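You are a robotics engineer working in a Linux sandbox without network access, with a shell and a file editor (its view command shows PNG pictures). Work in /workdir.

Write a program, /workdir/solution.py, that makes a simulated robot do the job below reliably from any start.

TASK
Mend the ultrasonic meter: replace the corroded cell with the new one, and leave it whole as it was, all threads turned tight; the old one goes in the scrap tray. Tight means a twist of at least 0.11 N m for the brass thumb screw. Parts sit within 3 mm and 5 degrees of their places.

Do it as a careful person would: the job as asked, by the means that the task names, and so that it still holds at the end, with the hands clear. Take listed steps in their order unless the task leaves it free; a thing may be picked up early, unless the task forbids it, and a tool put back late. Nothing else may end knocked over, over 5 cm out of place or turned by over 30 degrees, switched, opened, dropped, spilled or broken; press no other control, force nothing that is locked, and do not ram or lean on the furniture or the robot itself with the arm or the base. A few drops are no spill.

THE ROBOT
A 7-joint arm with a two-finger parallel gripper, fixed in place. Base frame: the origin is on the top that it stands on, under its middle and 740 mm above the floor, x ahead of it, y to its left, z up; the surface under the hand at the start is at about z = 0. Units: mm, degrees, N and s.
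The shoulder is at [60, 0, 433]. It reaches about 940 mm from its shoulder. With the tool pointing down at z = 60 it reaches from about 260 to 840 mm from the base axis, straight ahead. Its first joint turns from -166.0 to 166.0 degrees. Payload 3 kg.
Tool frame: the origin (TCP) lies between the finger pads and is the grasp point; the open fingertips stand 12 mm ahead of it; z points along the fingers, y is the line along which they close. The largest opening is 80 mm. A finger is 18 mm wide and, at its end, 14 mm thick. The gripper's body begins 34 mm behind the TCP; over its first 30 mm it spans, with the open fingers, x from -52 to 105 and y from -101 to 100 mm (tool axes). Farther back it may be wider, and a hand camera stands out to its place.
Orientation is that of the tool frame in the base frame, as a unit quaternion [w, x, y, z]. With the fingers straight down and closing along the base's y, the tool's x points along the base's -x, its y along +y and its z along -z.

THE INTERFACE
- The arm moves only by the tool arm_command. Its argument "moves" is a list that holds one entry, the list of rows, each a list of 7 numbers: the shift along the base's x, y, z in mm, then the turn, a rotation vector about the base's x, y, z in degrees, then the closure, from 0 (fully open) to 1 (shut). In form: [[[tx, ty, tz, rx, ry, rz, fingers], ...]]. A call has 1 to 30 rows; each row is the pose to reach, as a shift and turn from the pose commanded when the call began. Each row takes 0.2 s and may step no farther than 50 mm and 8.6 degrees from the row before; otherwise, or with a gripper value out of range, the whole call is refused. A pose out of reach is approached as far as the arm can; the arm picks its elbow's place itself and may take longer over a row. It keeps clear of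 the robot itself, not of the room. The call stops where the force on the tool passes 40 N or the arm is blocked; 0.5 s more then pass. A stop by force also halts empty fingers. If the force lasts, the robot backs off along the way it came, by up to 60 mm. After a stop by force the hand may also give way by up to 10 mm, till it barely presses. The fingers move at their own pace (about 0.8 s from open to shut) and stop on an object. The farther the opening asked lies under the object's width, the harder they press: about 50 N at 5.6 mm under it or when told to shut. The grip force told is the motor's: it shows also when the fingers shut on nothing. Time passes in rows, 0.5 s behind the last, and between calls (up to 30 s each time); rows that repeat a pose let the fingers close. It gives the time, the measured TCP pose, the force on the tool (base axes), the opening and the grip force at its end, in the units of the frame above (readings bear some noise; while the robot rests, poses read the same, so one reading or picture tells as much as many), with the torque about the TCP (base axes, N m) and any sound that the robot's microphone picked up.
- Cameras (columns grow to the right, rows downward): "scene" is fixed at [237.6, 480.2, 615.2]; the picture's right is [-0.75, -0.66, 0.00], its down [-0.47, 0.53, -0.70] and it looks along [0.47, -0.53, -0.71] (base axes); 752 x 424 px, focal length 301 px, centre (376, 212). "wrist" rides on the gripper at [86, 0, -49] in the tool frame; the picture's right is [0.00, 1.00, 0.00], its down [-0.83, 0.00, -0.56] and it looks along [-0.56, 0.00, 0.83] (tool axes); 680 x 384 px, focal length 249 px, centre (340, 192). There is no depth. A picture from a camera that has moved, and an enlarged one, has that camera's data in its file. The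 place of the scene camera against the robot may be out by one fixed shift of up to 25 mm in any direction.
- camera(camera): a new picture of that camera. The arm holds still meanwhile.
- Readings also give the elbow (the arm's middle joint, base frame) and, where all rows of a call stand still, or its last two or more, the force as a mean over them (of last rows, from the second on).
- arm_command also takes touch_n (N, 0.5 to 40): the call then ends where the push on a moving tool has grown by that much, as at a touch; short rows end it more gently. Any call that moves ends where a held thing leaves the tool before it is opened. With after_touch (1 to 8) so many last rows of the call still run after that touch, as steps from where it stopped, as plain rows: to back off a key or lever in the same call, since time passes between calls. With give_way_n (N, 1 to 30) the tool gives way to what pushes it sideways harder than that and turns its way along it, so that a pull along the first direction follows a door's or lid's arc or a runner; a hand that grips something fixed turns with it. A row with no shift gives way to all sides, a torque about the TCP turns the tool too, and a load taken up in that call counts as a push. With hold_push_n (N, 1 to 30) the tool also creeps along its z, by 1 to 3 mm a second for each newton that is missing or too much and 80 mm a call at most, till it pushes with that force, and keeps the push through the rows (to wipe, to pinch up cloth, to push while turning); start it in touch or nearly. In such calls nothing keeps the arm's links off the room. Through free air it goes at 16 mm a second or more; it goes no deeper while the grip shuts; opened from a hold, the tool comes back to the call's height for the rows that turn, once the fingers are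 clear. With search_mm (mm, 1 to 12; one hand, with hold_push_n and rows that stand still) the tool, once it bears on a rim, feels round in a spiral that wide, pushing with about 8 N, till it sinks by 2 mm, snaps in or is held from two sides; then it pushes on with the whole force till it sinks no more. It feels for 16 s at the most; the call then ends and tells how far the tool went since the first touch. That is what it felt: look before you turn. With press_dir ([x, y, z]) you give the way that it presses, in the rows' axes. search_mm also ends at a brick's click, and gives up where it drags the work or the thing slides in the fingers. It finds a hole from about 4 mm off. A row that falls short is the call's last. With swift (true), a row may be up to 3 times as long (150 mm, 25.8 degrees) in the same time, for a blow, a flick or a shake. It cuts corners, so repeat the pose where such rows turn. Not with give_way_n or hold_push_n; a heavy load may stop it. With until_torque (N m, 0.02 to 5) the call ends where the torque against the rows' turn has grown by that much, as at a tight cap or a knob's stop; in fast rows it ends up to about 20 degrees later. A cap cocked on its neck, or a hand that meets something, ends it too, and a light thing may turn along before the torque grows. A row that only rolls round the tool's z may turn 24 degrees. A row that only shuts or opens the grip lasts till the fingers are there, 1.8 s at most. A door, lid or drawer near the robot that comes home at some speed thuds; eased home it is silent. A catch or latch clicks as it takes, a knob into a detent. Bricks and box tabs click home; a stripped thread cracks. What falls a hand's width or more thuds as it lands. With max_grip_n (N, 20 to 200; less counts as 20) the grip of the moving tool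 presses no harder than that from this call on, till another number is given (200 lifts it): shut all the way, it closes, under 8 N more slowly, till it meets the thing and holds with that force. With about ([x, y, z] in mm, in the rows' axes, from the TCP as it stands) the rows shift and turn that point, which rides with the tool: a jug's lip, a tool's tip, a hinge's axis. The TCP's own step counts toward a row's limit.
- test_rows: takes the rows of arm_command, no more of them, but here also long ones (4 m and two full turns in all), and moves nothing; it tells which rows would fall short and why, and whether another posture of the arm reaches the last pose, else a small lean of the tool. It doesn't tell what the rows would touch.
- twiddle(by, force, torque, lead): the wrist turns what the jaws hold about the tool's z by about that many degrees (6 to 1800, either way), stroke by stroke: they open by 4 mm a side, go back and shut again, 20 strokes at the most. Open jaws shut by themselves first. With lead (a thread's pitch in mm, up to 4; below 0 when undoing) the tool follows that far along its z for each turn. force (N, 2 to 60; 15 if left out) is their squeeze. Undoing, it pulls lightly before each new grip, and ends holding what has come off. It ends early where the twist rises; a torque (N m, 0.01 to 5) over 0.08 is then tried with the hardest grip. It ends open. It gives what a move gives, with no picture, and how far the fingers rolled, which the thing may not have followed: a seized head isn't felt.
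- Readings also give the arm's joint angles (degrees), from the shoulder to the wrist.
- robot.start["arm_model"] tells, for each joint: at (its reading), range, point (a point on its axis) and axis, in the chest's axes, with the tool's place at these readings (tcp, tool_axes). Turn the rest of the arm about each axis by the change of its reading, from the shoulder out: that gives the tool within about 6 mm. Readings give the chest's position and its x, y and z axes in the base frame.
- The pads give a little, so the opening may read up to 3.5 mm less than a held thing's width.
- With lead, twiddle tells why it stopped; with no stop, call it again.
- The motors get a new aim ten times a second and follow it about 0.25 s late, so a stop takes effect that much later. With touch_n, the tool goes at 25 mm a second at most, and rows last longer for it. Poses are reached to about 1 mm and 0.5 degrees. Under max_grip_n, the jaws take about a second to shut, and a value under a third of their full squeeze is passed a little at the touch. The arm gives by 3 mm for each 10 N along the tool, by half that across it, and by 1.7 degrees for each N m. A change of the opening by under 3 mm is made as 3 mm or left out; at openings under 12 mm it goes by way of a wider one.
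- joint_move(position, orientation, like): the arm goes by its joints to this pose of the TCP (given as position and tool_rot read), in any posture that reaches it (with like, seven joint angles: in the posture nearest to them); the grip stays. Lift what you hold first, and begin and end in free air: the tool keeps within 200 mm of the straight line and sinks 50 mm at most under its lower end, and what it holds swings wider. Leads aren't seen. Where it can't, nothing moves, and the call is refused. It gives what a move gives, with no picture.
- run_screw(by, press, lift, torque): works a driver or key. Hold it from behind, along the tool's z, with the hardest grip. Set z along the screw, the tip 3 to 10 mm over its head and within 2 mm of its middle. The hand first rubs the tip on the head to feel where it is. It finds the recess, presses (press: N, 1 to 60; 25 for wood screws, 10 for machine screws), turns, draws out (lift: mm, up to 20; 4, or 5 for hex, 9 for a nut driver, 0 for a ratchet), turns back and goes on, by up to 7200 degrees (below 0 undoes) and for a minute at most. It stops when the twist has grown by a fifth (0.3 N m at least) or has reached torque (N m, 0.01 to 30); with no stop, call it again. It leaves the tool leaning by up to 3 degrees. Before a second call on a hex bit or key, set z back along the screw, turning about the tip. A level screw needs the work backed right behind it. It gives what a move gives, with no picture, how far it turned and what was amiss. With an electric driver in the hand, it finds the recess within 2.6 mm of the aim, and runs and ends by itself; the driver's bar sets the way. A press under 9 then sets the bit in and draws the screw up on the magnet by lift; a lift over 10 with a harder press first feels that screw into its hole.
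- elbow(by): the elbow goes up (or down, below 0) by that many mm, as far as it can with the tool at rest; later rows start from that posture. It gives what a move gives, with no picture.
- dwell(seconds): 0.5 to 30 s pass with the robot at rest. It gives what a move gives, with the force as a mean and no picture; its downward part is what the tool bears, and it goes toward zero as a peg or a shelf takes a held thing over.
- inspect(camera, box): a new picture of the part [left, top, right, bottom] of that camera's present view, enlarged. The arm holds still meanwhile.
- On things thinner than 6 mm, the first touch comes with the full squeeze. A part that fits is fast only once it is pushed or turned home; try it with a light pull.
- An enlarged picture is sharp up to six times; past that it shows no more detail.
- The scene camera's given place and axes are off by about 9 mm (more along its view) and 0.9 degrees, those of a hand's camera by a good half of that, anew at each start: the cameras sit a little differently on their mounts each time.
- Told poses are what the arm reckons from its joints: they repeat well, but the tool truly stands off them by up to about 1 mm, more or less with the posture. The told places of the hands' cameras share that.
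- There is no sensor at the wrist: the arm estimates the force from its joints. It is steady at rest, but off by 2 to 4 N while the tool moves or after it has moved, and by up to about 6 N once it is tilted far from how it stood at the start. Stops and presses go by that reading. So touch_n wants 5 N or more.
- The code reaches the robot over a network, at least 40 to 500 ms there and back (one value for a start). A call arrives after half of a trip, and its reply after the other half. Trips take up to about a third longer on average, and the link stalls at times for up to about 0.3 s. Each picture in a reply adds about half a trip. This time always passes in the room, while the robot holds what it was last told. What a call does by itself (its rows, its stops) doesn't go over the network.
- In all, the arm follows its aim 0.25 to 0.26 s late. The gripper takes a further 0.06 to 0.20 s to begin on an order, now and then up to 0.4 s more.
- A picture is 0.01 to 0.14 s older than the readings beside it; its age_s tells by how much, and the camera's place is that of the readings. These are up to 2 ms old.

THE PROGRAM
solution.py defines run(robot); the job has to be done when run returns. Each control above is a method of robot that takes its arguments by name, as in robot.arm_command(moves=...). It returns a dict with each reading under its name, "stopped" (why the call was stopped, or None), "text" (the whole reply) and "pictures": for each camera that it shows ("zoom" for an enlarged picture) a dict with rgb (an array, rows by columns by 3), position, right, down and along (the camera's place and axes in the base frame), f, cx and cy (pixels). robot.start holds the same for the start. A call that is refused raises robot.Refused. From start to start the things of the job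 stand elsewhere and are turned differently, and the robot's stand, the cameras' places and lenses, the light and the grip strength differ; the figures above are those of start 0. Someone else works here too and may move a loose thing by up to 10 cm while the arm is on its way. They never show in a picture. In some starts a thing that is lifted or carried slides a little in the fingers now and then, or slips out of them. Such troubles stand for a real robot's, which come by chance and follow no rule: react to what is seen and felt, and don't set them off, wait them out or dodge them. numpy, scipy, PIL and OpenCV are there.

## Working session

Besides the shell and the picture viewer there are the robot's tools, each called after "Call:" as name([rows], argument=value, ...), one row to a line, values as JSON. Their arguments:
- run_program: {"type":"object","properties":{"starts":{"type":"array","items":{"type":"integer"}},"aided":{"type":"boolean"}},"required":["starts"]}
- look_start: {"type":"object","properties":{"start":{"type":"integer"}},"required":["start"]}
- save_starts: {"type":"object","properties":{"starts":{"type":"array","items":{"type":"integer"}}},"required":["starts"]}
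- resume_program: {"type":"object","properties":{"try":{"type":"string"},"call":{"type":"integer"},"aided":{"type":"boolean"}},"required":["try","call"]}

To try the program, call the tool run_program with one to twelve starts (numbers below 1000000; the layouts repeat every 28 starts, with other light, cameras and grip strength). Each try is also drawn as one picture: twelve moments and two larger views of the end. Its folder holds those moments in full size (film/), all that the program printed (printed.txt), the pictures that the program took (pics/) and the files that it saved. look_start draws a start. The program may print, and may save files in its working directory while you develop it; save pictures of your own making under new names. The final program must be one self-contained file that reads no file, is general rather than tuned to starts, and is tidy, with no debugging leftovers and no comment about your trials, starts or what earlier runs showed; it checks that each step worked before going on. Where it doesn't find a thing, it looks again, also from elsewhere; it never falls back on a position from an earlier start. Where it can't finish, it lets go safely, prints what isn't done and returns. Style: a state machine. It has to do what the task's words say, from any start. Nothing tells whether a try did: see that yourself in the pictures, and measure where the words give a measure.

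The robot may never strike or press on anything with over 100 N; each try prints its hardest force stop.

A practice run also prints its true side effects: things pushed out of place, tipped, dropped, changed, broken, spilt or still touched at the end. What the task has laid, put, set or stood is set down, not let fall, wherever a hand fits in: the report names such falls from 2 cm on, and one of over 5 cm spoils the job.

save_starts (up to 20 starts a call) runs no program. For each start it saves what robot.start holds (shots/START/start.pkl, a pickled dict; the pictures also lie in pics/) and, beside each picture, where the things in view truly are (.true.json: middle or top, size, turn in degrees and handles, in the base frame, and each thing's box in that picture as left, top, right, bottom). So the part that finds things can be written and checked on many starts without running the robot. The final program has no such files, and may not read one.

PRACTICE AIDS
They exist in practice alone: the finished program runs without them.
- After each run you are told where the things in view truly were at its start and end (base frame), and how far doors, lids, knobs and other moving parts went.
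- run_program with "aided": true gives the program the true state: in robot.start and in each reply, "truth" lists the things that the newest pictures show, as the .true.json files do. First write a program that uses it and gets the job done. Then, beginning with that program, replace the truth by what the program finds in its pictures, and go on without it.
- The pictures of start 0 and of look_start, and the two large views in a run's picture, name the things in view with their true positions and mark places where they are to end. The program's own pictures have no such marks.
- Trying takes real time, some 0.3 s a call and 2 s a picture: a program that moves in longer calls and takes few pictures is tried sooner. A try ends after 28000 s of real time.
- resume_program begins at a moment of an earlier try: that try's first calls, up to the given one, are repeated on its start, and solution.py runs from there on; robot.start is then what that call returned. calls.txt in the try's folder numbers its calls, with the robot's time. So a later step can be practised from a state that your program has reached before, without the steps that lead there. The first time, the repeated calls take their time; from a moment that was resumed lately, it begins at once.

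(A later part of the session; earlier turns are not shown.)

```bash
cd /workdir && sed -n 300,769p src/e_job.py
```

```text
        self.leaflet = find_leaflet(views, self.meter)
        self.calibrate_camera()
        for view in views:
            view.pose = view.told @ motion(*arm.mount_error)
        self.leaflet = find_leaflet(views, self.meter)
        self.things["scrap tray"] = first_found(find_tray(view) for view in views)
        self.things["new cell"] = first_found(find_cell(view, "new cell", self.meter, self.leaflet) for view in views)
        self.surveyed = True
        return "choose_step"

    def calibrate_camera(self):
        arm, sightings = self.arm, []
        for wrist, x, z in ((-170, 75, 185), (-110, -35, 175), (-50, 75, 175), (10, -35, 190), (70, 75, 180)):
            self.travel(tool_at(apply(self.meter, (x, 45, z)), wrist))
            arm.lift_elbow(25)
            view = self.close_look(self.meter, (*LCD, LCD_Z, LCD_Z), 24)
            view.blockers += [(self.cover_home, box) for box in [grown(COVER_BOX, 1)] + HEAD_BOXES]
            rough = match_lcd(view, self.meter, 26, np.arange(-6, 6.1, 1.5))
            pose, share = fit_outline([view], lcd_outline, rough, (5, 5, 8, 1, 1, 3), (3, 1.5, 0.8), dark_line=True)
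            if share > 0.7:
                sightings.append((view, pose))
        if len(sightings) < 3:
            raise Blocked("the display was not made out")
        arm.mount_error, meter = calibrate(sightings, self.meter)
        self.set_meter(meter)

    # ------------------------------------------------------------ the thumb screws

    def screw_pose(self, end, out, wrist):
        """The tool on the head of a screw that stands out by that many mm."""
        return tool_at(apply(self.meter, (end * SCREW_X, 0, DECK_Z + COVER_HEIGHT + 14 + out)), wrist)

    def reach_screw(self, end, out, wrist):
        goal = self.screw_pose(end, out, wrist)
        self.arm.open(30)
        self.travel(raised(goal, 28))
        if self.arm.feel(goal, 9) > 3:
            raise Blocked("the fingers met something at a screw")

    def stroke(self, way, grip):
        """Grip the head, turn it (1 undoes, -1 tightens) along its thread, let go and roll back."""
        rise, opened = way * THREAD_PITCH * STROKE / 360, 1 - 28 / 80
        shares = np.arange(1, STROKE_ROWS + 1) / STROKE_ROWS
        turn = [[0, 0, rise * share, 0, 0, way * STROKE * share, 1.0] for share in shares]
        back = [[0, 0, rise, 0, 0, way * STROKE * (1 - share), opened] for share in (0, *shares, 1)]
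        self.arm.shut(grip)
        if not self.arm.holds(2 * HEAD_RADIUS):
            raise Blocked("the fingers did not close on a screw's head")
        stopped = self.arm.rows(turn + turn[-1:] + back)
        if stopped:
            raise Blocked(stopped)

    def screw_is_held(self):
        """Try the screw between the fingers with a light pull."""
        arm = self.arm
        arm.shut(200)
        start = arm.aim
        held = arm.feel(raised(start, 3.5), 8, step=1.2) > 1.8
        arm.open(28)
        arm.move(start)
        return held

    def leave_screw(self, end, state):
        self.screws[end] = state
        self.arm.move(raised(self.arm.pose, 28))
        return "choose_step"

    def undo_screw(self):
        end = next(end for end, state in self.screws.items() if state != "loose")
        fresh = self.screws[end] == "tight"
        self.reach_screw(end, 0 if fresh else THREAD_PITCH * THREAD_ANGLE / 360, 70)
        self.screws[end] = "started"
        for _ in range(int(THREAD_ANGLE / STROKE) if fresh else 0):
            self.stroke(1, 200)
        for _ in range(12):
            self.stroke(1, 200)
            if not self.screw_is_held():
                return self.leave_screw(end, "loose")
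        raise Blocked("a screw does not come off its thread")

    def start_screw(self):
        end = next(end for end, state in self.screws.items() if state == "loose")
        self.reach_screw(end, THREAD_PITCH * THREAD_ANGLE / 360, -165)
        self.stroke(-1, 20)
        for _ in range(3):
            self.stroke(-1, 20)
            if self.screw_is_held():
                return self.leave_screw(end, "started")
        self.cover_state = "astray"
        raise Blocked("a screw does not take its thread")

    def tighten_screw(self):
        arm = self.arm
        end = next(end for end, state in reversed(self.screws.items()) if state == "started")
        strokes = int(THREAD_ANGLE / STROKE) - 2
        self.reach_screw(end, THREAD_PITCH * strokes * STROKE / 360, -165)
        for _ in range(strokes):
            self.stroke(-1, 20)
        for torque in TIGHT_TORQUES:
            arm.move(self.screw_pose(end, 0.3, -100))
            words = arm.twiddle(by=720, force=15, torque=torque, lead=THREAD_PITCH)
            if "rose to the torque" in words:
                arm.shut(200)
                arm.follow([arm.aim @ motion(rz=turn) for turn in range(4, FINAL_NIP + 1, 4)])
                arm.open(30)
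                return self.leave_screw(end, "tight")
        raise Blocked("a screw does not come tight")

    # ------------------------------------------------------------ the cover

    def measure_cover(self):
        """Look closely at the lying cover; gives whether it was made out."""
        guess = self.things["cover"]
        cover = fit_cover(self.close_look(guess, COVER_BOX, 10), guess, (5, 4, 4, 4, 5, 4))
        if cover is not None:
            self.things["cover"] = cover
        return cover is not None

    def plan_cover_grasp(self):
        """The plainest tool pose on the cover that leaves the hand clear of all else."""
        cover, obstacles = self.things["cover"], self.obstacles("cover")
        for lean, along, height in grid((0, -7, 7, -14, 14, -21, 21), (0, -15, 15), (23, 27, 31)):
            tool = from_above(cover @ motion(along), height) @ motion(rx=lean)
            if reachable(tool) and gap(pack(hand_solids(tool, COVER_OPENING, COVER_WIDTH)), obstacles) > 1.5:
                return tool
        raise Blocked("the fingers find no room at the cover")

    def fetch_cover(self):
        arm, last = self.arm, self.things["cover"]
        arm.open(COVER_OPENING)
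        if self.cover_state != "on":
            self.search("cover", lambda view: find_cover(view, last))
        if self.cover_state != "in the way":
            self.cover_state = "astray"
        if tilt_of(self.things["cover"]) > 42:
            return "right_cover"
        self.travel(raised(self.plan_cover_grasp(), 45, self.things["cover"][:3, 2]))
        if not self.measure_cover():
            return "fetch_cover"
        cover, grasp = self.things["cover"], self.plan_cover_grasp()
        in_hand = inverse(grasp) @ cover
        self.travel(raised(grasp, 20, cover[:3, 2]))
        self.take(grasp, Load("cover", COVER_WIDTH, in_hand))
        if arm.feel(raised(arm.pose, 12), 14, step=2.5) > 4 and misfit(COVER_BOX, cover, self.cover_home) < 3:
            arm.move(grasp)
            self.release(COVER_OPENING, 30)
            self.cover_state, self.screws = "on", dict.fromkeys(self.screws, "started")
            return "choose_step"
        arm.move(raised(grasp, max(COVER_CARRY_Z - cover[2, 3], 12) if cover[2, 3] > 60 else 22), step=8)
        return "seat_cover" if self.new_seated and tilt_of(in_hand) < 3 else "park_cover"

    def right_cover(self):
        """Tip a cover that has fallen over back onto its rim, with one fingertip against its top."""
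        arm, cover = self.arm, self.things["cover"]
        corners, back = apply(cover, corners_of(COVER_BOX)), unit(cover[:3, 2] * (1, 1, 0))
        middle = corners.mean(0)
        tool = from_above(level(*middle[:2], corners[:, 2].max(), yaw_of(cover)), FINGERTIP - 11)
        tool = raised(tool, ((corners - middle) @ back).max() + 5 - COVER_OPENING / 2, back)
        self.travel(raised(tool, 25))
        if arm.feel(tool, 9) < 4:
            arm.feel(raised(tool, -68, back), 10)
        return "back_off"

    def measure_held_cover(self):
        guess = self.arm.held
        cover = fit_cover(self.close_look(guess, COVER_BOX, 8), guess, (8, 1.2, 5, 2, 8, 1.5))
        if cover is not None:
            self.arm.load.pose = inverse(self.arm.pose) @ cover

    def ease_cover(self, goal):
        """Level the cover and feel its way to a pose close by, looking how it lies in the fingers."""
        arm = self.arm
        for attempt in range(5):
            x, y, z = place(arm.held)
            arm.move(arm.bringing(level(x, y, max(z + attempt, goal[2, 3]), yaw_of(arm.held))), step=6)
            arm.feel(arm.bringing(goal), 10)
            self.measure_held_cover()
            if misfit(COVER_BOX, arm.held, goal) < 2:
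                return
        raise Blocked("the cover does not get to its place")

    def cross_holder(self, goal):
        """Take the cover across the holder with its back edge let down, so that it doesn't topple if it slips."""
        arm, dip = self.arm, motion(y=-COVER_WIDTH / 2, rx=-COVER_DIP) @ motion(y=COVER_WIDTH / 2)
        self.measure_held_cover()
        here = level(*place(arm.held)[:2], goal[2, 3], yaw_of(arm.held))
        for tool in (arm.bringing(here @ dip), arm.bringing(goal @ dip)):
            if gap(pack(hand_solids(tool, COVER_WIDTH)), self.obstacles()) < 5 or arm.feel(tool, 10) > 2:
                break

    def set_cover_down(self, goal):
        """Carry the cover low and set it down; gives how far from that pose it then lies."""
        arm = self.arm
        over = raised(goal, COVER_CARRY_Z - goal[2, 3] if goal[2, 3] > 60 else 22)
        if min(arm.held[2, 3], goal[2, 3]) < 60:
            self.travel(arm.bringing(raised(over, 10)))
        else:
            self.cross_holder(over)
        self.measure_held_cover()
        self.ease_cover(over)
        self.ease_cover(raised(goal, 9))
        arm.move(arm.bringing(raised(goal, 8)))
        down = arm.bringing(raised(goal, -1.5))
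        if arm.feel(down, 12, step=2) > 4:
            arm.feel(down, 12, step=2)
        self.release(COVER_OPENING, 45)
        return misfit(COVER_BOX, self.things["cover"], goal) if self.measure_cover() else np.inf

    def park_cover(self):
        """The cover rests on the meter's flat top, a short way off, unless it has to go on the table."""
        if self.cover_state != "in the way" and self.arm.held[2, 3] > 60:
            goal = self.meter @ motion(y=COVER_REST_Y, z=LCD_Z)
        else:
            goal = self.free_spot((0,), np.eye(4), COVER_OPENING)
        if self.set_cover_down(goal) < 4:
            self.cover_state = "parked"
        return "choose_step"

    def seat_cover(self):
        if self.set_cover_down(self.cover_home) < 2.5:
            self.things["cover"], self.cover_state = self.cover_home, "on"
        return "choose_step"

    # ------------------------------------------------------------ the cells

    def suits_holder(self, in_hand, width, obstacles, leeway=0):
        """Whether a cell that is held in that way can be pressed into the holder."""
        tool = self.seat @ inverse(in_hand)
        return (width < CELL_LENGTH and reachable(tool) and wrist_strain(tool) < 6 + leeway
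                and tilt_of(tool) < 16 + 2 * leeway and gap(pack(hand_solids(tool, 25, width)), obstacles) > 1 - leeway)

    def grasp_risk(self, cell, grasp, obstacles):
        """A cost for little room on the way down, for shoving the cell into things, and for having failed before."""
        tool = cell @ grasp.tool
        hand, wrist = pack(hand_solids(raised(tool, 3), grasp.opening, 0)), pack(wrist_solids(tool))
        before, after = (min(gap(pack([(raised(upright(pose), 2), CELL_BOX)]), obstacles), 0)
                         for pose in (cell, tool @ grasp.in_hand))
        failures = sum(distance(tool, snag) < 7 and abs(tool[:3, 1] @ snag[:3, 1]) > 0.99 for snag in self.snags)
        return (3 * max(3 - gap(hand, obstacles), 0) + max(40 - gap(wrist, obstacles), 0) / 2
                + 3 * max(before - after, 0) + 15 * failures)

    def plan_cell_grasp(self, name):
        """The plainest way to take a cell that leaves the hand clear of all else, or None."""
        cell, obstacles, best = self.things[name], self.obstacles(name), (np.inf, None)
        for grasp in standing_grasps() if stands(cell) else cell_grasps():
            if grasp.cost > best[0]:
                break
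            tool = cell @ grasp.tool
            way_down = (hand_solids(raised(tool, z), grasp.opening, 0) for z in range(0, 100, 25))
            if reachable(tool) and all(gap(pack(hand), obstacles) > 0.8 for hand in way_down):
                cost = grasp.cost + wrist_strain(tool) + self.grasp_risk(cell, grasp, obstacles)
                if name == "new cell":
                    direct = self.suits_holder(grasp.in_hand, grasp.width, obstacles)
                    cost += wrist_strain(self.seat @ inverse(grasp.in_hand)) if direct else 14
                best = min(best, (cost, grasp), key=lambda plan: plan[0])
        return best[1]

    def in_tray(self, pose):
        tray = self.things["scrap tray"]
        return tray is not None and np.all(np.abs(place(inverse(tray) @ pose)) < (62, 42, TRAY_HEIGHT))

    def fetch_cell(self):
        arm, name = self.arm, self.wanted_cell
        far = self.search(name, lambda view: find_cell(view, name, self.meter, self.leaflet), 4 * (self.misses // 2))
        rough, grasp = self.things[name], self.plan_cell_grasp(name)
        if name == "old cell" and self.in_tray(rough):
            return "check_tray"
        arm.open(grasp.opening if grasp else 50)
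        if grasp and self.misses % 2 == 0:
            over = raised(rough @ grasp.tool, 50)
        else:
            over = self.lookout(place(rough), 80, wrist_angle(arm.pose))
        if not stands(rough):  # from overhead, a cell on end shows only its top
            self.travel(raised(over, 20 * (self.misses % 3)))
        near = self.close_look(rough, CELL_BOX, 18)
        cell = find_cell(near, name, self.meter, self.leaflet, [rough])
        if cell is None or (distance(cell, rough) > 12 and not stands(cell)):
            self.things[name] = rough if cell is None else cell
            self.misses += cell is None
            return "fetch_cell"
        cell, _ = fit_outline([near, far], cell_outline, cell, (4, 4, 4, .01, 5, 6), (3, 1.5, 1))
        self.things[name] = cell = upright(raised(cell, max(CELL_RADIUS - cell[2, 3], 0)))
        grasp = self.plan_cell_grasp(name)
        if grasp is None:
            self.misses += 1
            if distance(cell, self.things["cover"]) < 190:
                self.cover_state = "in the way"
            raise Blocked(f"the fingers find no room at the {name}")
        tool = cell @ grasp.tool
        arm.open(grasp.opening)
        self.snags.append(tool)
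        self.travel(raised(tool, 28))
        self.take(tool, Load(name, grasp.width, grasp.in_hand))
        self.snags, self.misses = [], 0
        arm.move(raised(tool, 25), step=8)
        return "lay_cell_down" if stands(cell) else "insert_cell" if self.old_binned else "bin_old_cell"

    def pull_old_cell(self):
        grasp = from_above(self.seat, 4.5)
        self.arm.open(25)
        self.travel(raised(grasp, 28))
        self.old_pulled = True
        self.take(grasp, Load("old cell", 2 * CELL_RADIUS, inverse(grasp) @ self.seat))
        self.arm.move(raised(grasp, 25), step=4)
        return "bin_old_cell"

    def plan_drop(self):
        """A tool pose that holds the cell just over the tray's floor."""
        arm, obstacles, choices = self.arm, self.obstacles("scrap tray"), []
        for x, y, yaw, tilt in grid((0, -22, 22), (0, -10, 10), range(0, 360, 15), (0, -10, 10, -20, 20)):
            z = TRAY_FLOOR + CELL_RADIUS + 3 + 26 * np.sin(np.radians(abs(tilt)))
            tool = arm.bringing(self.things["scrap tray"] @ level(x, y, z, yaw) @ motion(ry=tilt))
            roll = abs(wrist_angle(tool) - wrist_angle(arm.pose))
            across = abs(np.sin(np.radians(yaw))) * (20 if arm.load.width < CELL_LENGTH else 200)
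            choices.append((abs(x) + 3 * abs(y) + 4 * abs(tilt) + 0.1 * roll + across + 3 * wrist_strain(tool), tool))
        for _, tool in sorted(choices, key=lambda choice: choice[0]):
            if reachable(tool) and self.room(tool, obstacles, arm.width + 9) > 6:
                return tool
        raise Blocked("the tray is out of reach")

    def bin_old_cell(self):
        arm, tray = self.arm, self.things["scrap tray"]
        if tray is not None:
            self.travel(raised(self.plan_drop(), 38))
            tray = find_tray(arm.look())
        if tray is not None and distance(tray, self.things["scrap tray"]) < 15:
            self.things["scrap tray"] = tray
        else:
            self.search("scrap tray", find_tray)
        drop = self.plan_drop()
        self.travel(raised(drop, 38))
        if arm.feel(drop, 7) > 15:
            raise Blocked("the cell met something over the tray")
        self.release(arm.width + 9, 100)
        return "check_tray"

    def check_tray(self):
        self.arm.open(COVER_OPENING)
        tray = self.things["scrap tray"]
        view = self.close_look(tray, TRAY_PARTS[-1], 25)
        floor = apply(tray, grid(range(-62, 63, 2), range(-42, 43, 2), [TRAY_FLOOR + CELL_RADIUS]))
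        area = 4 * np.count_nonzero(view.sample(view.hue_map("brown"), view.project(floor)) > 0.06)
        self.old_binned = area > 120
        return "choose_step"

    def lay_cell_down(self):
        """Put the cell on the open table, where it can be taken as the holder needs."""
        arm, opening = self.arm, self.arm.width + 10
        if abs(arm.load.pose[2, 0]) > 0.75:
            goal = arm.bringing(self.free_spot(range(-180, 180, 30), leant_over(arm.load.pose), opening))
        else:
            goal = arm.bringing(self.free_spot(range(-90, 91, 30), motion(z=CELL_RADIUS + 0.5), opening))
        self.travel(raised(goal, 20))
        arm.feel(goal, 7)
        self.release(opening, 30)
        return "choose_step"

    def measure_held_cell(self):
        """See how the cell lies in the fingers; gives whether it can go into the holder like that."""
        arm = self.arm
        cell = fit_held_cell(self.close_look(arm.held, CELL_BOX, 10), arm.held)
        if cell is not None:
            arm.load.pose = inverse(arm.pose) @ cell
        return cell is not None and self.suits_holder(arm.load.pose, arm.load.width, self.obstacles(), leeway=2)

    def insert_cell(self):
        arm, seat = self.arm, self.seat
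        if not self.suits_holder(arm.load.pose, arm.load.width, self.obstacles(), leeway=1):
            return "lay_cell_down"
        self.travel(arm.bringing(motion(*(-45 * self.meter[:3, 1])) @ raised(seat, 34)))
        for height in (34, 21):
            if not self.measure_held_cell():
                return "lay_cell_down"
            arm.move(arm.bringing(raised(seat, height)), step=15)
        self.measure_held_cell()
        arm.move(arm.bringing(raised(seat, 19)))
        arm.feel(arm.bringing(raised(seat, -6)), 22, step=2.5)
        if arm.held[2, 3] > seat[2, 3] + 4:
            arm.move(raised(arm.pose, 20), step=5)
            return "insert_cell"
        arm.move(arm.pose)
        self.release(25, 25)
        return "check_cell"

    def check_cell(self):
        """Press the cell home with the shut fingertips, and see that it lies the right way round."""
        arm, seat = self.arm, upright(self.seat)
        on_top = from_above(seat, CELL_RADIUS + FINGERTIP)
        arm.open(6)
        arm.move(raised(on_top, 10))
        arm.feel(raised(on_top, -6), 18, step=2.5)
        proud = arm.pose[2, 3] - on_top[2, 3]
        arm.move(raised(on_top, 42))
        arm.open(COVER_OPENING)
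        cell = find_cell(self.close_look(seat, CELL_BOX, 12), "new cell", self.meter, self.leaflet)
        self.new_seated = cell is not None and -3 < proud < 1.5 and misfit((-25, 25, 0, 0, 0, 0), cell, seat) < 3
        return "choose_step"

    # ------------------------------------------------------------ ending, and mishaps

    def withdraw(self):
        self.travel(self.lookout(place(self.meter), 280, -45))
        return "done"

    def draw_clear(self):
        arm = self.arm
        if not arm.load and (arm.reading["gripper_force"] > 3 or arm.closure == 1):
            arm.open(np.clip(arm.width + 9, 25, 80))
        arm.follow(straight_way(arm.pose, raised(arm.pose, np.clip(TRAVEL_Z - arm.pose[2, 3], 0, 35)), 10))

    def back_off(self):
        """Get clear after a mishap; what is still held is set down, to be taken afresh."""
        if self.arm.load and self.arm.load.name == "cover":
            return "park_cover"
        self.draw_clear()
        self.arm.lift_elbow(120)
        return "lay_cell_down" if self.arm.load else "choose_step"

    def unwind_arm(self):
        """Take the hand high up and bring the arm back into its plain posture."""
        arm = self.arm
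        self.draw_clear()
        with suppress(Stuck):
            arm.move(raised(arm.pose, max(TRAVEL_Z - arm.pose[2, 3], 0)))
        if arm.pose[2, 3] > LEAFLET_HEIGHT + 70:
            goal = self.lookout(place(arm.pose), TRAVEL_Z, np.clip(wrist_angle(arm.pose), -110, 20))
            arm.swing(goal, (azimuth(goal), 0, 0, 125, 0, 55, wrist_angle(goal)))
        return "back_off" if arm.load else "choose_step"

    def give_up(self, mishaps):
        """Set down what is held, let go and take the hand away."""
        arm = self.arm
        with suppress(*mishaps):
            if arm.load:
                getattr(self, self.back_off())()
        with suppress(*mishaps):
            if arm.load:
                arm.feel(raised(arm.pose, FINGERTIP - arm.pose[2, 3]), 7)
                arm.open(min(arm.width + 10, 80))
        with suppress(*mishaps):
            self.draw_clear()


# Each state, and how often it may be entered before the job is given up.
STATES = {"locate_meter": 5, "survey": 3, "choose_step": 90, "undo_screw": 10, "fetch_cover": 16, "park_cover": 8,
          "pull_old_cell": 3, "bin_old_cell": 10, "check_tray": 5, "fetch_cell": 24, "lay_cell_down": 8,
          "insert_cell": 12, "check_cell": 6, "seat_cover": 8, "start_screw": 8, "tighten_screw": 6, "withdraw": 3,
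          "back_off": 24, "right_cover": 4, "unwind_arm": 6}


def run(robot):
    job, state, visits = Job(robot), "locate_meter", Counter()
    setbacks = (Blocked, robot.Refused, ValueError, cv2.error)  # the last two come from fits that break down
    try:
        while state != "done":
            visits[state] += 1
            if visits[state] > STATES[state]:
                raise Unfinished(f"the step {state} failed again and again")
            try:
                state = getattr(job, state)()
            except Dropped as dropped:
                name, pose = dropped.args
                job.things[name], state = pose, "back_off"
            except Stuck:
                state = "unwind_arm"
            except setbacks:
                state = "back_off"
    except Unfinished as reason:
        job.give_up(setbacks + (Dropped, Unfinished))
        print(f"Stopped: {reason}. Not done: {'; '.join(job.left_to_do()) or 'the hand is not back'}.")
```

```bash
cd /workdir && sed -n 200,378p src/c_find.py; cat x_stand.py; cat ed.py
```

```text
    return pose if miss < 6 else None


def cell_outline(view, pose):
    """The cell's two long sides, the rims of its ends and the edge of its red band, as far as they show."""
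    eye = apply(inverse(pose), place(view.pose))
    toward, spread = np.arctan2(eye[2], eye[1]), np.arccos(min(CELL_RADIUS / np.hypot(*eye[1:]), 1.0))
    points, tangents = [], []
    for angle, x in itertools.product((toward - spread, toward + spread), np.linspace(-22, 21, 14)):
        points.append((x, CELL_RADIUS * np.cos(angle), CELL_RADIUS * np.sin(angle)))
        tangents.append((1.0, 0.0, 0.0))
    for x, radius, far_side in ((CELL_BACK, CELL_RIM_RADIUS, eye[0] < CELL_BACK), (CELL_BAND, CELL_RADIUS, False),
                                (CELL_FRONT, CELL_RIM_RADIUS, eye[0] > CELL_FRONT)):
        for angle in toward + np.pi * far_side + np.linspace(-1.1, 1.1, 11):
            points.append((x, radius * np.cos(angle), radius * np.sin(angle)))
            tangents.append((0.0, -np.sin(angle), np.cos(angle)))
    seen = view.sees(apply(pose, points))
    return np.array(points)[seen], np.array(tangents)[seen]


def sleeve_patches(view, name):
    """The patches that have the hue of that cell's sleeve."""
    scale = view.f / max(view.pose[2, 3], 100.0)
    sleeve = (view.hue_map(SLEEVE_HUES[name]) > 0.06) & view.unblocked()
    return blobs(sleeve, max(100 * scale ** 2, 10), close=int(np.clip(4 * scale, 3, 25)))[:8]


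def fit_sleeve(view, pixels, guess, pitch):
    """Move a cell's level pose until the part of its sleeve that faces the camera fills the patch, at that pitch."""
    tip = motion(ry=pitch)
    eye, band = apply(inverse(guess @ tip), place(view.pose)), ring(CELL_BAND, CELL_RADIUS)
    sleeve = apply(tip, np.vstack([ring(CELL_BACK, CELL_RADIUS), band[band[:, 1:] @ eye[1:] > 0]]))
    pose, miss = fit_hulls([(view, sleeve, pixels)], guess, (20, 20, 0.3, .01, 0.3, 40))
    return pose @ tip, miss


def pixels_on_cell(view, pose, xs):
    """A row of pixels across the side of a cell that faces the camera, for each of those places along its axis."""
    _, y, z = apply(inverse(pose), place(view.pose))
    x, angle = grid(xs, np.arctan2(z, y) + np.linspace(-0.7, 0.7, 9)).T
    points = np.stack([x, CELL_RADIUS * np.cos(angle), CELL_RADIUS * np.sin(angle)], 1)
    return view.project(apply(pose, points)).reshape(len(xs), -1, 2)


def cell_likeness(view, name, pose):
    """How red the band is if that cell's colours show at a pose, else 0. The empty holder has them too, but duller."""
    band, sleeve = pixels_on_cell(view, pose, BAND_XS), pixels_on_cell(view, pose, SLEEVE_XS)
    red = np.percentile(view.sample(view.hue_map("red"), band), 70)
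    tint = np.percentile(view.sample(view.hue_map(SLEEVE_HUES[name]), sleeve), 70)
    band_light, sleeve_light = (view.sample(view.colour, pixels).max(-1) + 1 for pixels in (band, sleeve))
    dull = tint < 0.15 and np.percentile(sleeve_light / np.median(band_light, 0), 20) < 0.52
    return red if red > 0.1 and tint > 0.05 and not (dull and pose[2, 3] > DECK_Z) else 0


def stands(cell):
    return abs(cell[2, 0]) > 0.95


def resting_places(view, pixel, meter, posture):
    """Where a cell at that pixel may rest: on the meter's top and, unless tipped, on its plate or else the table."""
    def above(box, z):
        point = view.on_plane(pixel, z + rise)
        x, y, _ = apply(inverse(meter), point)
        return [point] if box[0] < x < box[1] and box[2] < y < box[3] else []

    rise = CELL_LENGTH / 2 - CELL_RADIUS - 1 if posture == ON_END else 0
    on_table = view.on_plane(pixel, CELL_RADIUS + 2 + rise)
    if on_table is None:
        return []
    if posture == TIPPED:
        return above(grown(METER_BODY, 12), CELL_TIPPED_Z)
    low = above(METER_PLATE, METER_PLATE[5] + CELL_RADIUS) or [on_table]
    return above(grown(METER_BODY, 12), CELL_SEAT_Z) + low * bool(view.sees(low[0], [(meter, METER_BODY)]))


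def cell_guesses(view, name, meter, leaflet, posture):
    """Rough poses for that cell: in or on the holder, and wherever a patch has the hue and shape of its sleeve."""
    guesses = [meter @ motion(x, 0, z, ry=pitch) @ motion(rz=turn)
               for x, z, pitch in HOLDER_RESTS if posture == (TIPPED if pitch else LEVEL) for turn in (0, 180)]
    for pixels in sleeve_patches(view, name):
        middle = (pixels.min(0) + pixels.max(0)) / 2
        for point in [] if shows_leaflet(view, middle, leaflet) else resting_places(view, middle, meter, posture):
            if np.linalg.norm(point - place(meter)) < 520 and 120 < len(pixels) / view.scale(point) ** 2 < 1500:
                for pitch in posture:
                    fits = [fit_sleeve(view, pixels, level(*point, yaw) @ motion(x=4), pitch)
                            for yaw in range(0, 360, 360 if posture == ON_END else 60)]
                    guesses += [pose for pose, miss in sorted(fits, key=lambda fit: fit[1])[:4] if miss < 4]
    return guesses


def find_cell(view, name, meter, leaflet, hints=()):
    """The pose of a cell, level, on end or else tipped on the meter, with x toward its red end; or None.

    The hints are further poses to try.
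    """
    fits = []
    for posture, slack, reaches, least_share in ((LEVEL, (4, 4, 1, .01, 2, 8), (3, 1.5, 1), 0.55),
                                                 (ON_END, (2, 4, 4, .01, 1, 1), (3, 1.5, 1), 0.7),
                                                 (TIPPED, (4, 4, 2, .01, 6, 8), (5, 3, 3, 1.5, 1), 0.78)):
        if posture == TIPPED and any(share > 0.78 or pose[2, 3] < DECK_Z for share, _, pose in fits):
            break
        for guess in [*cell_guesses(view, name, meter, leaflet, posture), *hints]:
            if view.sees(place(guess)) and stands(guess) == (posture == ON_END):
                pose, share = fit_outline([view], cell_outline, guess, slack, reaches)
                likeness = cell_likeness(view, name, pose)
                if share > least_share and likeness:
                    fits.append((share, likeness - 0.08 * (posture != LEVEL), pose))
    return max(fits, key=lambda fit: fit[0] + fit[1], default=(0, 0, None))[2]


def fit_held_cell(view, guess):
    """The pose of the cell in the fingers, or None."""
    starts = grid((0, -4, 4, -8, 8), (0, -4, 4, -8), (0, -7, 7))
    return fit_near(view, cell_outline, guess, starts, (10, 0.7, 5, .01, 12, 0.7), (2.5, 1, 0.6), 0.65)


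def cover_outline(view, pose):
    """The edges of the cover that face the camera and aren't hidden by the screws' heads."""
    eye = apply(inverse(pose), place(view.pose))
    limits = np.reshape(COVER_BOX, (3, 2))
    faces = np.stack([eye < limits[:, 0] - 3, eye > limits[:, 1] + 3], 1)
    points, tangents = [], []
    for axis, a, b in ((0, 1, 2), (1, 0, 2), (2, 0, 1)):
        for i, j in itertools.product((0, 1), repeat=2):
            if faces[a, i] or faces[b, j]:
                edge = np.zeros(((16, 12, 6)[axis], 3))
                edge[:, axis] = np.linspace(limits[axis, 0] + 3, limits[axis, 1] - 3, len(edge))
                edge[:, a], edge[:, b] = limits[a, i], limits[b, j]
                points.append(edge)
                tangents.append(np.tile(np.eye(3)[axis], (len(edge), 1)))
    points, tangents = np.vstack(points), np.vstack(tangents)
    seen = view.sees(apply(pose, points), [(pose, box) for box in HEAD_BOXES])
    return points[seen], tangents[seen]


def fit_cover(view, guess, slack):
    """The pose of the cover near a guess, or None."""
    starts = grid((0, -7, 7), (0, -6, 6), (0, -9, 9))
    return fit_near(view, cover_outline, guess, starts, slack, (5, 2.5, 1, 0.6), 0.55)


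def cover_evenness(view, pose):
    """The share of the cover's top and sides, as they would show at that pose, that has its face's shade."""
    eye, along, even = apply(inverse(pose), place(view.pose)), np.linspace(-50, 50, 15), []
    faces = [grid(along, range(-18, 19, 6), [COVER_HEIGHT])] if eye[2] > COVER_HEIGHT + 5 else []
    faces += [grid(along, [y], range(5, 24, 6)) for y in COVER_BOX[2:4] if eye[1] / y > 1.7]
    for face in faces:
        points = apply(pose, face)
        shades = view.sample(view.grey, view.project(points))[view.sees(points, [(pose, box) for box in HEAD_BOXES])]
        if len(shades) > 4:
            even += list(np.abs(shades - np.median(shades)) < 0.15 * np.median(shades))
    return np.mean(even) if even else 0.0


def find_cover(view, last):
    """The pose of the cover, found by its two screw heads and turned about as it last was, or None."""
    head_z = COVER_HEIGHT + 11
    rests = [(0, head_z, (6, 6, 0.2, 0.2, 0.2, 5))]  # roll, the heads' height over the ground, slack
    rests += [(roll, COVER_WIDTH / 2, (6, 0.5, 6, 1, 5, 0.5)) for roll in (-90, 90)]
    eye, fits = place(view.pose), []
    spots = [view.on_plane((pixels.min(0) + pixels.max(0)) / 2, 0)
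             for pixels in blobs(view.hue_map("brass") > 0.075, 12, close=3)[:8]]
    for a, b in itertools.combinations([spot for spot in spots if spot is not None], 2):
        middle = eye + ((a + b) / 2 - eye) * 2 * SCREW_X / max(np.linalg.norm(a - b), 1.0)
        if not 5 < middle[2] < 165:
            continue
        yaw, pixel = yaw_of(last) + wrap(2 * (heading(b - a) - yaw_of(last))) / 2, view.project(middle)
        resting = [(view.on_plane(pixel, z + height), roll, slack, 0.05)
                   for roll, height, slack in rests for z in (0, DECK_Z, LCD_Z) if abs(middle[2] - height - z) < 20]
        tipped = [(middle, roll, (6, 6, 6, 6, 5, 5), 0) for roll in (0, -18, 18, -55, 55)]
        for point, roll, slack, favour in resting + tipped:
            guess = level(*point, yaw) @ motion(rx=roll) @ motion(z=-head_z)
            pose, share = fit_outline([view], cover_outline, guess, slack, (6, 3, 1.5, 1))
            heads = apply(pose, (0, 0, head_z))
            if (np.linalg.norm(view.project(heads) - pixel) < 7 * view.scale(heads) and abs(heads - middle)[2] < 20
                    and cover_evenness(view, pose) > 0.75):
                fits.append((pose, share + favour))
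    pose, share = max(fits, key=lambda fit: fit[1], default=(None, 0))
    return pose if share > 0.55 else None
import random, os; _R = random.Random(os.urandom(8))
_PLAN = {'old cell': ['table'], 'new cell': ['near', _R.choice(['holder', 'table'])]}
STATES['lay_cell_down'] = 12
_plain = cell_grasps
def _special():
    if not _PLAN[_JOBS[0].wanted_cell]: return _plain()
    gs = []
    for facing in (0, 180):
        t = motion(rz=facing) @ motion(17) @ motion(ry=22) @ motion(z=8) @ DOWN
        gs.append(Grasp(_R.random() * 4, t, 34, 18, inverse(t)))
    return sorted(gs, key=lambda g: g.cost) + [Grasp(g.cost + 60, g.tool, g.opening, g.width, g.in_hand) for g in _plain()]
cell_grasps = _special
def _stand(real):
    def state(self):
        arm, name = self.arm, self.wanted_cell
        if not _PLAN[name]: return real(self)
        p = arm.load.pose
        if abs(abs(p[2, 0]) - np.sin(np.radians(22))) > 0.01: return 'lay_cell_down'
        face = motion(rz=180) if p[0, 0] < 0 else np.eye(4)
        kind, obstacles = _PLAN[name][0], self.obstacles('table')
        for k in range(400):
            x, y, z = {'table': (_R.uniform(-160, 130), _R.uniform(-130, -50), 0), 'near': (_R.uniform(-70, 70), _R.uniform(-50, -39), 0), 'holder': (_R.uniform(-6, 6), 0, 82)}[kind]
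            goal = arm.bringing(self.meter @ level(x, y, z + 26.5, 90 + _R.uniform(-60, 60)) @ motion(ry=-82) @ face)
            if reachable(goal) and wrist_strain(goal) < 1.2 and gap(pack(hand_solids(goal, 34)), self.obstacles()) > 4: break
        else:
            _EVENTS.append('[no stand]'); _PLAN[name].pop(0); return 'lay_cell_down'
        self.travel(raised(goal, 30)); arm.feel(raised(goal, -5), 6, step=2); _PLAN[name].pop(0)
        self.release(34, 0.1); arm.move(arm.pose @ motion(z=-30)); arm.move(raised(arm.pose, 70))
        self.things[name] = self.meter @ motion(x + _R.uniform(-20, 20), y + _R.uniform(-20, 20), 125)
        _EVENTS.append('[stood %s %.0f %.0f]' % (kind, x, y))
        return 'back_off'
    return state
Job.insert_cell = _stand(Job.insert_cell); Job.bin_old_cell = _stand(Job.bin_old_cell)
Job.fetch_cover = (lambda f: lambda self: 'withdraw' if self.new_seated else f(self))(Job.fetch_cover)
def sub(path, old, new, count=1):
    s=open(path).read(); assert s.count(old)>=1, (path, old); open(path,'w').write(s.replace(old,new) if count==0 else s.replace(old,new,count))
def between(path, a, b, new):
    s=open(path).read(); i=s.index(a); j=s.index(b,i) if b else len(s); open(path,'w').write(s[:i]+new+s[j:])
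G,V,F,A,J,Z=('src/%s.py'%n for n in ('a_geom','b_view','c_find','d_arm','e_job','z_dev'))
```

```bash
cd /workdir && ls runs | tail -20; ls runs/119_start13; grep -n "" runs/119_start13/log.txt | tail -70 | cut -c1-220; tail -30 runs/119_start13/calls.txt | cut -c1-200
```

```text
117_start24
117_start3
117_start4
117_start9
118_start0
118_start1
118_start10
118_start14
118_start19
118_start24
118_start3
118_start4
119_start0
119_start1
119_start10
119_start13
119_start19
119_start2
119_start24
119_start4
calls.txt
film
film.png
log.txt
pics
printed.txt
rec.pkl
solution.py
9:  36.6 == undo_screw (call 23)
10: 117.1 screw_is_held False 
11: 118.2 leave_screw (1, 'loose')   TRUE umb screw [489.0, 337.0, 97.0] y-135.0 t0 | umb screw [427.0, 274.0, 101.0] y59.0 t0
12: 118.2 == undo_screw (call 51)
13: 194.4 screw_is_held False 
14: 195.5 leave_screw (-1, 'loose')   TRUE umb screw [489.0, 337.0, 101.0] y60.0 t0 | umb screw [427.0, 274.0, 101.0] y59.0 t0
15: 195.5 == fetch_cover (call 79)
16: 200.0 fit_cover (458.0 305.0 77.5 y-135.2 p0.1 r0.3) guess (458.1 305.1 78.0 y-135.0 p0.0 r0.0)   TRUE ery cover [458.0, 305.0, 92.0] y-135.0 t0
17: 208.7 == park_cover (call 87)
18: 208.7 fit_cover (457.3 305.2 104.5 y-134.8 p0.3 r0.0) guess (457.5 304.6 104.7 y-135.1 p-0.0 r0.3)   TRUE ery cover [458.0, 305.0, 119.0] y-135.0 t0
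19: 215.0 fit_cover (498.1 265.2 99.8 y-135.2 p0.2 r-12.9) guess (497.9 265.4 99.7 y-135.0 p0.3 r-12.9)   TRUE ery cover [501.0, 263.0, 114.0] y-135.0 t13
20: 218.8 fit_cover (498.5 265.4 105.2 y-135.2 p0.1 r0.0) guess (498.5 265.4 105.3 y-135.3 p0.0 r0.1)   TRUE ery cover [499.0, 266.0, 120.0] y-135.0 t0
21: 221.7 fit_cover (498.5 264.0 93.7 y-135.2 p0.1 r0.0) guess (498.0 264.5 93.4 y-135.2 p0.1 r0.0)   TRUE ery cover [499.0, 264.0, 108.0] y-135.0 t0
22: 227.1 fit_cover (498.1 265.5 83.7 y-135.3 p-0.3 r0.3) guess (499.1 264.9 83.9 y-135.2 p0.2 r-0.0)   TRUE ery cover [498.0, 266.0, 98.0] y-135.0 t0
23: 227.1 == pull_old_cell (call 102)
24: 236.1 == bin_old_cell (call 107)
25: 236.1 == lay_cell_down (call 107)
26: 244.0 == fetch_cell (call 111)
27: 245.9 find_cell (354.8 408.6 8.8 y-135.2 p-1.1 r0.0)   TRUE oded cell [355.0, 408.0, 9.0] y-135.0 t29
28: 245.9 plan_cell_grasp (354.8 408.6 8.8 y-135.2 p-1.1 r0.0) cost 1.4 op 34 w 18 tool (340.5 394.4 15.8 y-135.2 p-23.1 r-0.0)   TRUE oded cell [355.0, 408.0, 9.0] y-135.0 t29
29: 250.3 find_cell (354.8 408.6 8.9 y-135.1 p-0.4 r0.0)   TRUE oded cell [355.0, 408.0, 9.0] y-135.0 t29
30: 250.3 plan_cell_grasp (354.7 408.5 9.0 y-135.1 p-0.4 r0.0) cost 3.6 op 34 w 18 tool (340.5 394.4 16.3 y-135.1 p-22.4 r0.0)   TRUE oded cell [355.0, 408.0, 9.0] y-135.0 t29
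31: 257.4 == bin_old_cell (call 120)
32:     #122 arm_command t266.2 p[438.2, 367.7, 46.4] F[1.4, -1.4, 1.9] w16.5 g49.9 J7 -32 stopped in row 19: the force on the tool changed by as much as was ask 
33: 270.9 == back_off (call 126)
34: 273.8 == fetch_cell (call 128)
35: 276.6 find_cell None   TRUE oded cell [438.0, 366.0, 25.0] y-159.0 t90
36: 284.8 find_cell None   TRUE oded cell [438.0, 366.0, 25.0] y-159.0 t90
37: 293.6 find_cell None   TRUE oded cell [438.0, 366.0, 25.0] y-159.0 t90
38: 302.7 find_cell None   TRUE oded cell [438.0, 366.0, 25.0] y-159.0 t90
39: 308.2 find_cell (437.2 366.0 23.9 y-18.1 p89.8 r0.1)   TRUE oded cell [438.0, 366.0, 25.0] y-159.0 t90
40: 308.2 plan_cell_grasp (437.2 366.0 23.9 y-18.1 p89.8 r0.1) cost 5.0 op 32 w 18 tool (437.2 366.0 40.9 y-78.1 p14.9 r0.2)   TRUE oded cell [438.0, 366.0, 25.0] y-159.0 t90
41: 310.6 find_cell (437.8 366.3 24.4 y-151.9 p89.7 r0.1)   TRUE oded cell [438.0, 366.0, 25.0] y-159.0 t90
42: 310.6 plan_cell_grasp (437.5 366.1 24.0 y-149.8 p89.6 r0.0) cost 5.0 op 32 w 18 tool (437.4 366.1 41.0 y-74.9 p14.9 r-0.4)   TRUE oded cell [438.0, 366.0, 25.0] y-159.0 t90
43: 322.0 == lay_cell_down (call 145)
44:     #146 arm_command t324.0 p[398.0, 390.3, 83.8] F[0.6, -0.9, 0.2] w0.0 g38.3 J7 -45 stopped in row 6: the held thing left the tool; the commanded pose is  
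45:       !! Dropped ('old cell',) at ['lay_cell_down:1698', 'travel:1232', 'move:973', 'follow:965', 'rows:953']
46: 324.0 == back_off (call 146)
47: 326.9 == fetch_cell (call 148)
48: 328.8 find_cell (416.2 434.2 10.0 y86.5 p-2.3 r-0.1)   TRUE oded cell [417.0, 435.0, 9.0] y87.0 t160
49: 328.8 plan_cell_grasp (416.2 434.2 10.0 y86.5 p-2.3 r-0.1) cost 4.5 op 34 w 18 tool (416.2 434.3 14.5 y-93.5 p2.3 r-0.1)   TRUE oded cell [417.0, 435.0, 9.0] y87.0 t160
50: 333.3 find_cell (416.7 433.4 10.6 y86.8 p-1.9 r-0.1)   TRUE oded cell [417.0, 435.0, 9.0] y87.0 t160
51: 333.3 plan_cell_grasp (416.7 433.8 9.9 y86.8 p-1.2 r0.0) cost 4.5 op 34 w 18 tool (416.7 433.9 14.4 y-93.2 p1.2 r-0.0)   TRUE oded cell [417.0, 435.0, 9.0] y87.0 t160
52: 340.7 == bin_old_cell (call 157)
53: 346.8 find_tray (705.2 380.8 -0.0 y45.6 p0.0 r0.0)   TRUE crap tray [707.0, 382.0, 15.0] y-135.0 t0
54: 354.1 == check_tray (call 163)
55: 355.1 == fetch_cell (call 165)
56: 359.1 find_cell (284.0 196.3 10.4 y94.3 p0.8 r0.0)   TRUE new cell [284.0, 197.0, 9.0] y94.0 t0
57: 359.1 plan_cell_grasp (284.0 196.3 10.4 y94.3 p0.8 r0.0) cost 4.0 op 34 w 18 tool (282.5 216.1 18.0 y94.3 p-21.2 r-0.0)   TRUE new cell [284.0, 197.0, 9.0] y94.0 t0
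58: 365.7 find_cell (283.9 196.2 9.0 y94.0 p-0.3 r0.1)   TRUE new cell [284.0, 197.0, 9.0] y94.0 t0
59: 365.7 plan_cell_grasp (283.9 196.6 9.2 y94.1 p-0.1 r0.0) cost 64.5 op 34 w 18 tool (283.9 196.6 13.7 y-85.9 p0.1 r-0.0)   TRUE new cell [284.0, 197.0, 9.0] y94.0 t0
60: 378.6 == insert_cell (call 175)
61: 378.6 == lay_cell_down (call 175)
62:       !! Stuck ('the arm fell short',) at ['lay_cell_down:1698', 'travel:1232', 'move:973', 'follow:965', 'rows:955']
63: 382.7 == unwind_arm (call 176)
64:       !! Stuck ('the arm fell short',) at ['unwind_arm:1767', 'draw_clear:1754', 'follow:965', 'rows:955']
65: 383.5 == unwind_arm (call 177)
66:       !! Stuck ('the arm fell short',) at ['unwind_arm:1767', 'draw_clear:1754', 'follow:965', 'rows:955']
67: 384.4 == unwind_arm (call 178)
68:       !! Stuck ('the arm fell short',) at ['unwind_arm:1767', 'draw_clear:1754', 'follow:965', 'rows:955']
69: 385.3 == unwind_arm (call 179)
70:       !! Stuck ('the arm fell short',) at ['unwind_arm:1767', 'draw_clear:1754', 'follow:965', 'rows:955']
71: 386.1 == unwind_arm (call 180)
72:       !! Stuck ('the arm fell short',) at ['unwind_arm:1767', 'draw_clear:1754', 'follow:965', 'rows:955']
73: 387.0 == unwind_arm (call 181)
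74:       !! Stuck ('the arm fell short',) at ['unwind_arm:1767', 'draw_clear:1754', 'follow:965', 'rows:955']
75: 387.8 == back_off (call 182)
76:       !! Stuck ('the arm fell short',) at ['back_off:1760', 'draw_clear:1754', 'follow:965', 'rows:955']
77:     #184 arm_command t390.8 p[276.7, 204.0, 14.1] F[0.2, -2.4, 0.4] w16.8 g50.0 J7 -209 stopped in row 7: the force on the tool changed by as much as was aske 
78:END (458.1 305.1 0.0 y-135.0 p-0.0 r0.0) ery cover [498.0, 266.0, 98.0] y-135.0 t0 | new cell [276.0, 204.0, 9.0] y-166.0 t0 | crap tray [707.0, 382.0, 4.0] y45.0 tNone | oded cell [706.0, 381.0, 13.0] y45.0 t157 | um
157 340.7 s arm_command
158 346.8 s arm_command
159 346.9 s camera
160 348.7 s arm_command
161 351.5 s arm_command
162 352.6 s arm_command
163 354.1 s arm_command
164 355.1 s arm_command
165 355.3 s inspect
166 359.1 s arm_command
167 359.2 s camera
168 360.8 s arm_command
169 365.7 s arm_command
170 365.9 s inspect
171 371.9 s arm_command
172 373.3 s arm_command
173 375.8 s arm_command
174 377.0 s arm_command
175 378.6 s arm_command
176 382.7 s arm_command
177 383.5 s arm_command
178 384.4 s arm_command
179 385.3 s arm_command
180 386.1 s arm_command
181 387.0 s arm_command
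182 387.8 s arm_command
183 388.7 s arm_command
184 390.8 s arm_command
185 391.9 s arm_command
186 393.1 s arm_command
```

```bash
cd /workdir && cat src/z_dev.py | cut -c1-200
```

```text
# ================================================================ DEV ONLY
import pickle as _pk, time as _time, traceback as _tb
_REC, _LOG, _EVENTS = [], [], []
_TRUTH, _LEAN, _ELB = {}, [], []
def _log(*a): _LOG.append(' '.join(str(x) for x in a))
def _fmt(v):
    if isinstance(v, np.ndarray) and v.shape == (4, 4):
        return '(%.1f %.1f %.1f y%.1f p%.1f r%.1f)' % (*v[:3, 3], yaw_of(v), np.degrees(np.arcsin(np.clip(v[2, 0], -1, 1))), np.degrees(np.arcsin(np.clip(v[2, 1], -1, 1))))
    if isinstance(v, np.ndarray): return str(np.round(v, 2).tolist())
    if isinstance(v, float): return '%.2f' % v
    return str(v)
def _truth(names):
    return ' | '.join('%s %s y%s t%s' % (t['name'][-9:], t.get('centre', t.get('top')), t['yaw'], t.get('tilt')) for t in _TRUTH.values() if any(n in t['name'] for n in names))
def _now(): return _JOBS[0].arm.reading['time'] if _JOBS else 0
def _watch(owner, name, names, show=lambda r, a: _fmt(r)):
    get, put = (globals().get, globals().__setitem__) if owner is None else (lambda n: getattr(owner, n), lambda n, f: setattr(owner, n, f))
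    f = get(name)
    def g(*a, **k):
        r = f(*a, **k); n = names(a) if callable(names) else names
        _log('%6.1f %s' % (_now(), name), show(r, a), ('  TRUE ' + _truth(n)) if _TRUTH and n else '')
        if name in ('fit_held_cell', 'fit_cover'):
            if r is None: _EVENTS.append('unseen')
            elif distance(r, a[1]) > 3 and _JOBS[0].arm.load: _EVENTS.append('slid%.0f' % distance(r, a[1]))
        return r
    put(name, g)
_cellname = lambda n: ['new cell' if n == 'new cell' else 'corroded']
_watch(None, 'find_cell', lambda a: _cellname(a[1])); _watch(None, 'find_tray', ['tray']); _watch(None, 'find_cover', ['cover']); _watch(None, 'find_leaflet', ['leaf'])
_watch(None, 'fit_cover', ['cover'], lambda r, a: _fmt(r) + ' guess ' + _fmt(a[1])); _watch(None, 'fit_held_cell', ['new cell'], lambda r, a: _fmt(r) + ' guess ' + _fmt(a[1]))
_watch(None, 'calibrate', ['cover'], lambda r, a: '%d %s %s' % (len(a[0]), _fmt(r[0]), _fmt(r[1])))
_watch(Arm, 'twiddle', ['screw'], lambda r, a: r.split('chest axes')[1].split('\n', 1)[1:])
_watch(Job, 'screw_is_held', []); _watch(Job, 'leave_screw', ['screw'], lambda r, a: a[1:])
_watch(Job, 'plan_cell_grasp', lambda a: _cellname(a[1]), lambda r, a: _fmt(a[0].things[a[1]]) + (' none' if r is None else ' cost %.1f op %d w %d tool %s' % (r.cost, r.opening, r.width, _fmt(a[0].thi
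class _Spy:
    def __init__(s, r):
        s.r = r; s.start = r.start; s.Refused = r.Refused; s.n = 0; s.last = r.start; s.state = ''; s.gain = 1
        if _EXPOSE:
            s.gain = float(np.clip(_EXPOSE / np.median(np.asarray(r.start['pictures']['wrist']['rgb']).mean(2)), *_GAINS)); _EVENTS.append('[gain %.2f]' % s.gain); s.expose(s.start)
    def expose(s, d):
        for p in (d.get('pictures') or {}).values(): p['rgb'] = np.clip(np.asarray(p['rgb']) * s.gain, 0, 255).astype(np.uint8)
    def __getattr__(s, name):
        f = getattr(s.r, name)
        def call(**k):
            load = _JOBS[0].arm.load if _JOBS else None
            if name == 'arm_command' and load and _FAULTS.get(load.name):
                rows = k['moves'][0]; left = _FAULTS[load.name]
                if left[0] < len(rows) - 1:
                    n = left.pop(0); _EVENTS.append('[drop %s]' % load.name); o = 1 - (load.width + 6) / 80
                    k = dict(moves=[[r if i < n else r[:6] + [o] for i, r in enumerate(rows[:n + 3])]], **({'touch_n': k['touch_n']} if 'touch_n' in k else {}))
                    d = f(**k); s.n += 1; _log('     DROP', load.name, d['position'])
                    k = dict(moves=[[[0, 0, 0, 0, 0, 0, o]] * 2]); d = f(**k); s.n += 1; d['stopped'] = 'dev drop'; d['gripper_force'] = 0; s.last = d
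                    return d
                left[0] -= len(rows) - 1
            d = f(**k); s.n += 1
            ts = d.get('truth') or []
            if _EXPOSE: s.expose(d)
            if any('screw' in t['name'] for t in ts):
                for key in [key for key in _TRUTH if 'screw' in key]: del _TRUTH[key]
            for i, t in enumerate(ts): _TRUTH[t['name'] + (str(i) if 'screw' in t['name'] else '')] = t
            if 'position' in d:
                s.last = d; e = np.array(d['elbow'][:2]) - SHOULDER; u = unit(np.array(d['position'][:2]) - SHOULDER); _LEAN.append(u[0] * e[1] - u[1] * e[0]); _ELB.append(d['elbow'])
                if name == 'elbow': _EVENTS.append('[elbow %.0f>%.0f]' % tuple(_LEAN[-2:]))
                if 'blocked' in (d.get('stopped') or '') or 'its limit' in (d.get('stopped') or ''): _EVENTS.append('{#%d %s}' % (s.n, d['stopped'][18:130]))
            if name in ('camera', 'inspect'):
                p = list(d['pictures'].values())[0]
                _REC.append(dict(n=s.n, state=s.state, kind=name, cam=k['camera'], pic={a: b for a, b in p.items() if a != 'rgb'}, truth=d.get('truth'),
                                 reading={a: b for a, b in s.last.items() if a not in ('pictures', 'truth', 'text', 'arm_model')}))
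            elif 'position' in d:
                if d.get('stopped') or d.get('sound') or _VERBOSE:
                    _log('     #%d %s t%.1f p%s F%s w%s g%s J7 %.0f %s %s' % (s.n, name, d['time'], d['position'], d['wrist_force'], d['grip_width'], d['gripper_force'], d['joint angles'][6], (d['stop
            return d
        return call
_VERBOSE, _EXPOSE, _GAINS = False, None, (0.6, 1.45)
_JOBS, _FAULTS, _PRESET = [], {}, None
_SHORT = {'locate_meter': 'L', 'settle_elbow': 'E', 'survey': 'S', 'undo_screw': 'u', 'fetch_cover': 'fC', 'park_cover': 'pC', 'pull_old_cell': 'pull', 'bin_old_cell': 'bin', 'check_tray': 'ct',
          'fetch_cell': 'fc', 'insert_cell': 'ins', 'check_cell': 'cc', 'seat_cover': 'sC', 'start_screw': 's', 'tighten_screw': 't', 'withdraw': 'W', 'back_off': 'BACK'}
_run = run
def run(robot):
    spy = _Spy(robot)
    jobs = _JOBS
    if _PRESET:
        spy.start = dict(robot.start, pictures=spy.camera(camera='wrist')['pictures'])
        init = Job.__init__
        def preset(self, r):
            init(self, r); P = {k: np.array(v) for k, v in _PRESET.items()}
            self.set_meter(P['meter']); self.leaflet = P['leaflet']; self.arm.mount_error = P['mount']; self.arm.cast = P['cast']
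            self.things.update({'scrap tray': P['tray'], 'new cell': P['cell']}); self.screws = {1: 'loose', -1: 'loose'}; self.surveyed = True
            self.arm.closure = 1 - self.arm.width / 80
        Job.__init__ = preset; Job.locate_meter = lambda self: 'choose_step'
    for name, f in list(vars(Job).items()):
        if callable(f) and f.__code__.co_argcount == 1 and not name.startswith('_') and name in _STATES:
            def wrap_(f, name):
                def g(self):
                    if not jobs: jobs.append(self)
                    spy.state = name; _EVENTS.append(_SHORT.get(name, name))
                    _log('%6.1f == %s (call %d)' % (self.arm.reading['time'], name, spy.n))
                    try: return f(self)
                    except Exception as e:
                        _EVENTS.append('!%s(%s)' % (type(e).__name__, str(e.args[0] if e.args else '')[:60]))
                        _log('       !! %s %s at %s' % (type(e).__name__, e.args[:1], [x.name + ':' + str(x.lineno) for x in _tb.extract_tb(e.__traceback__)][1:])); raise
                return g
            setattr(Job, name, wrap_(f, name))
    try: _run(spy)
    finally:
        j = jobs[0]
        _log('END', _fmt(j.meter), _truth(['cover', 'screw', 'cell', 'tray']))
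        open('log.txt', 'w').write('\n'.join(_LOG) + '\n'); print(' '.join(_EVENTS), '| lean %.0f..%.0f mast %.0f' % (min(_LEAN[18:] or [0]), max(_LEAN[18:] or [0]), min(np.hypot(e[0] + 166, e[1] - 18
        _pk.dump(dict(rec=_REC, mount=j.arm.mount_error, cast=j.arm.cast, meter=j.meter, leaflet=j.leaflet, things=j.things, truth=_TRUTH, gain=spy.gain), open('rec.pkl', 'wb'))
_STATES = [s for s in STATES if s != "choose_step"]
```

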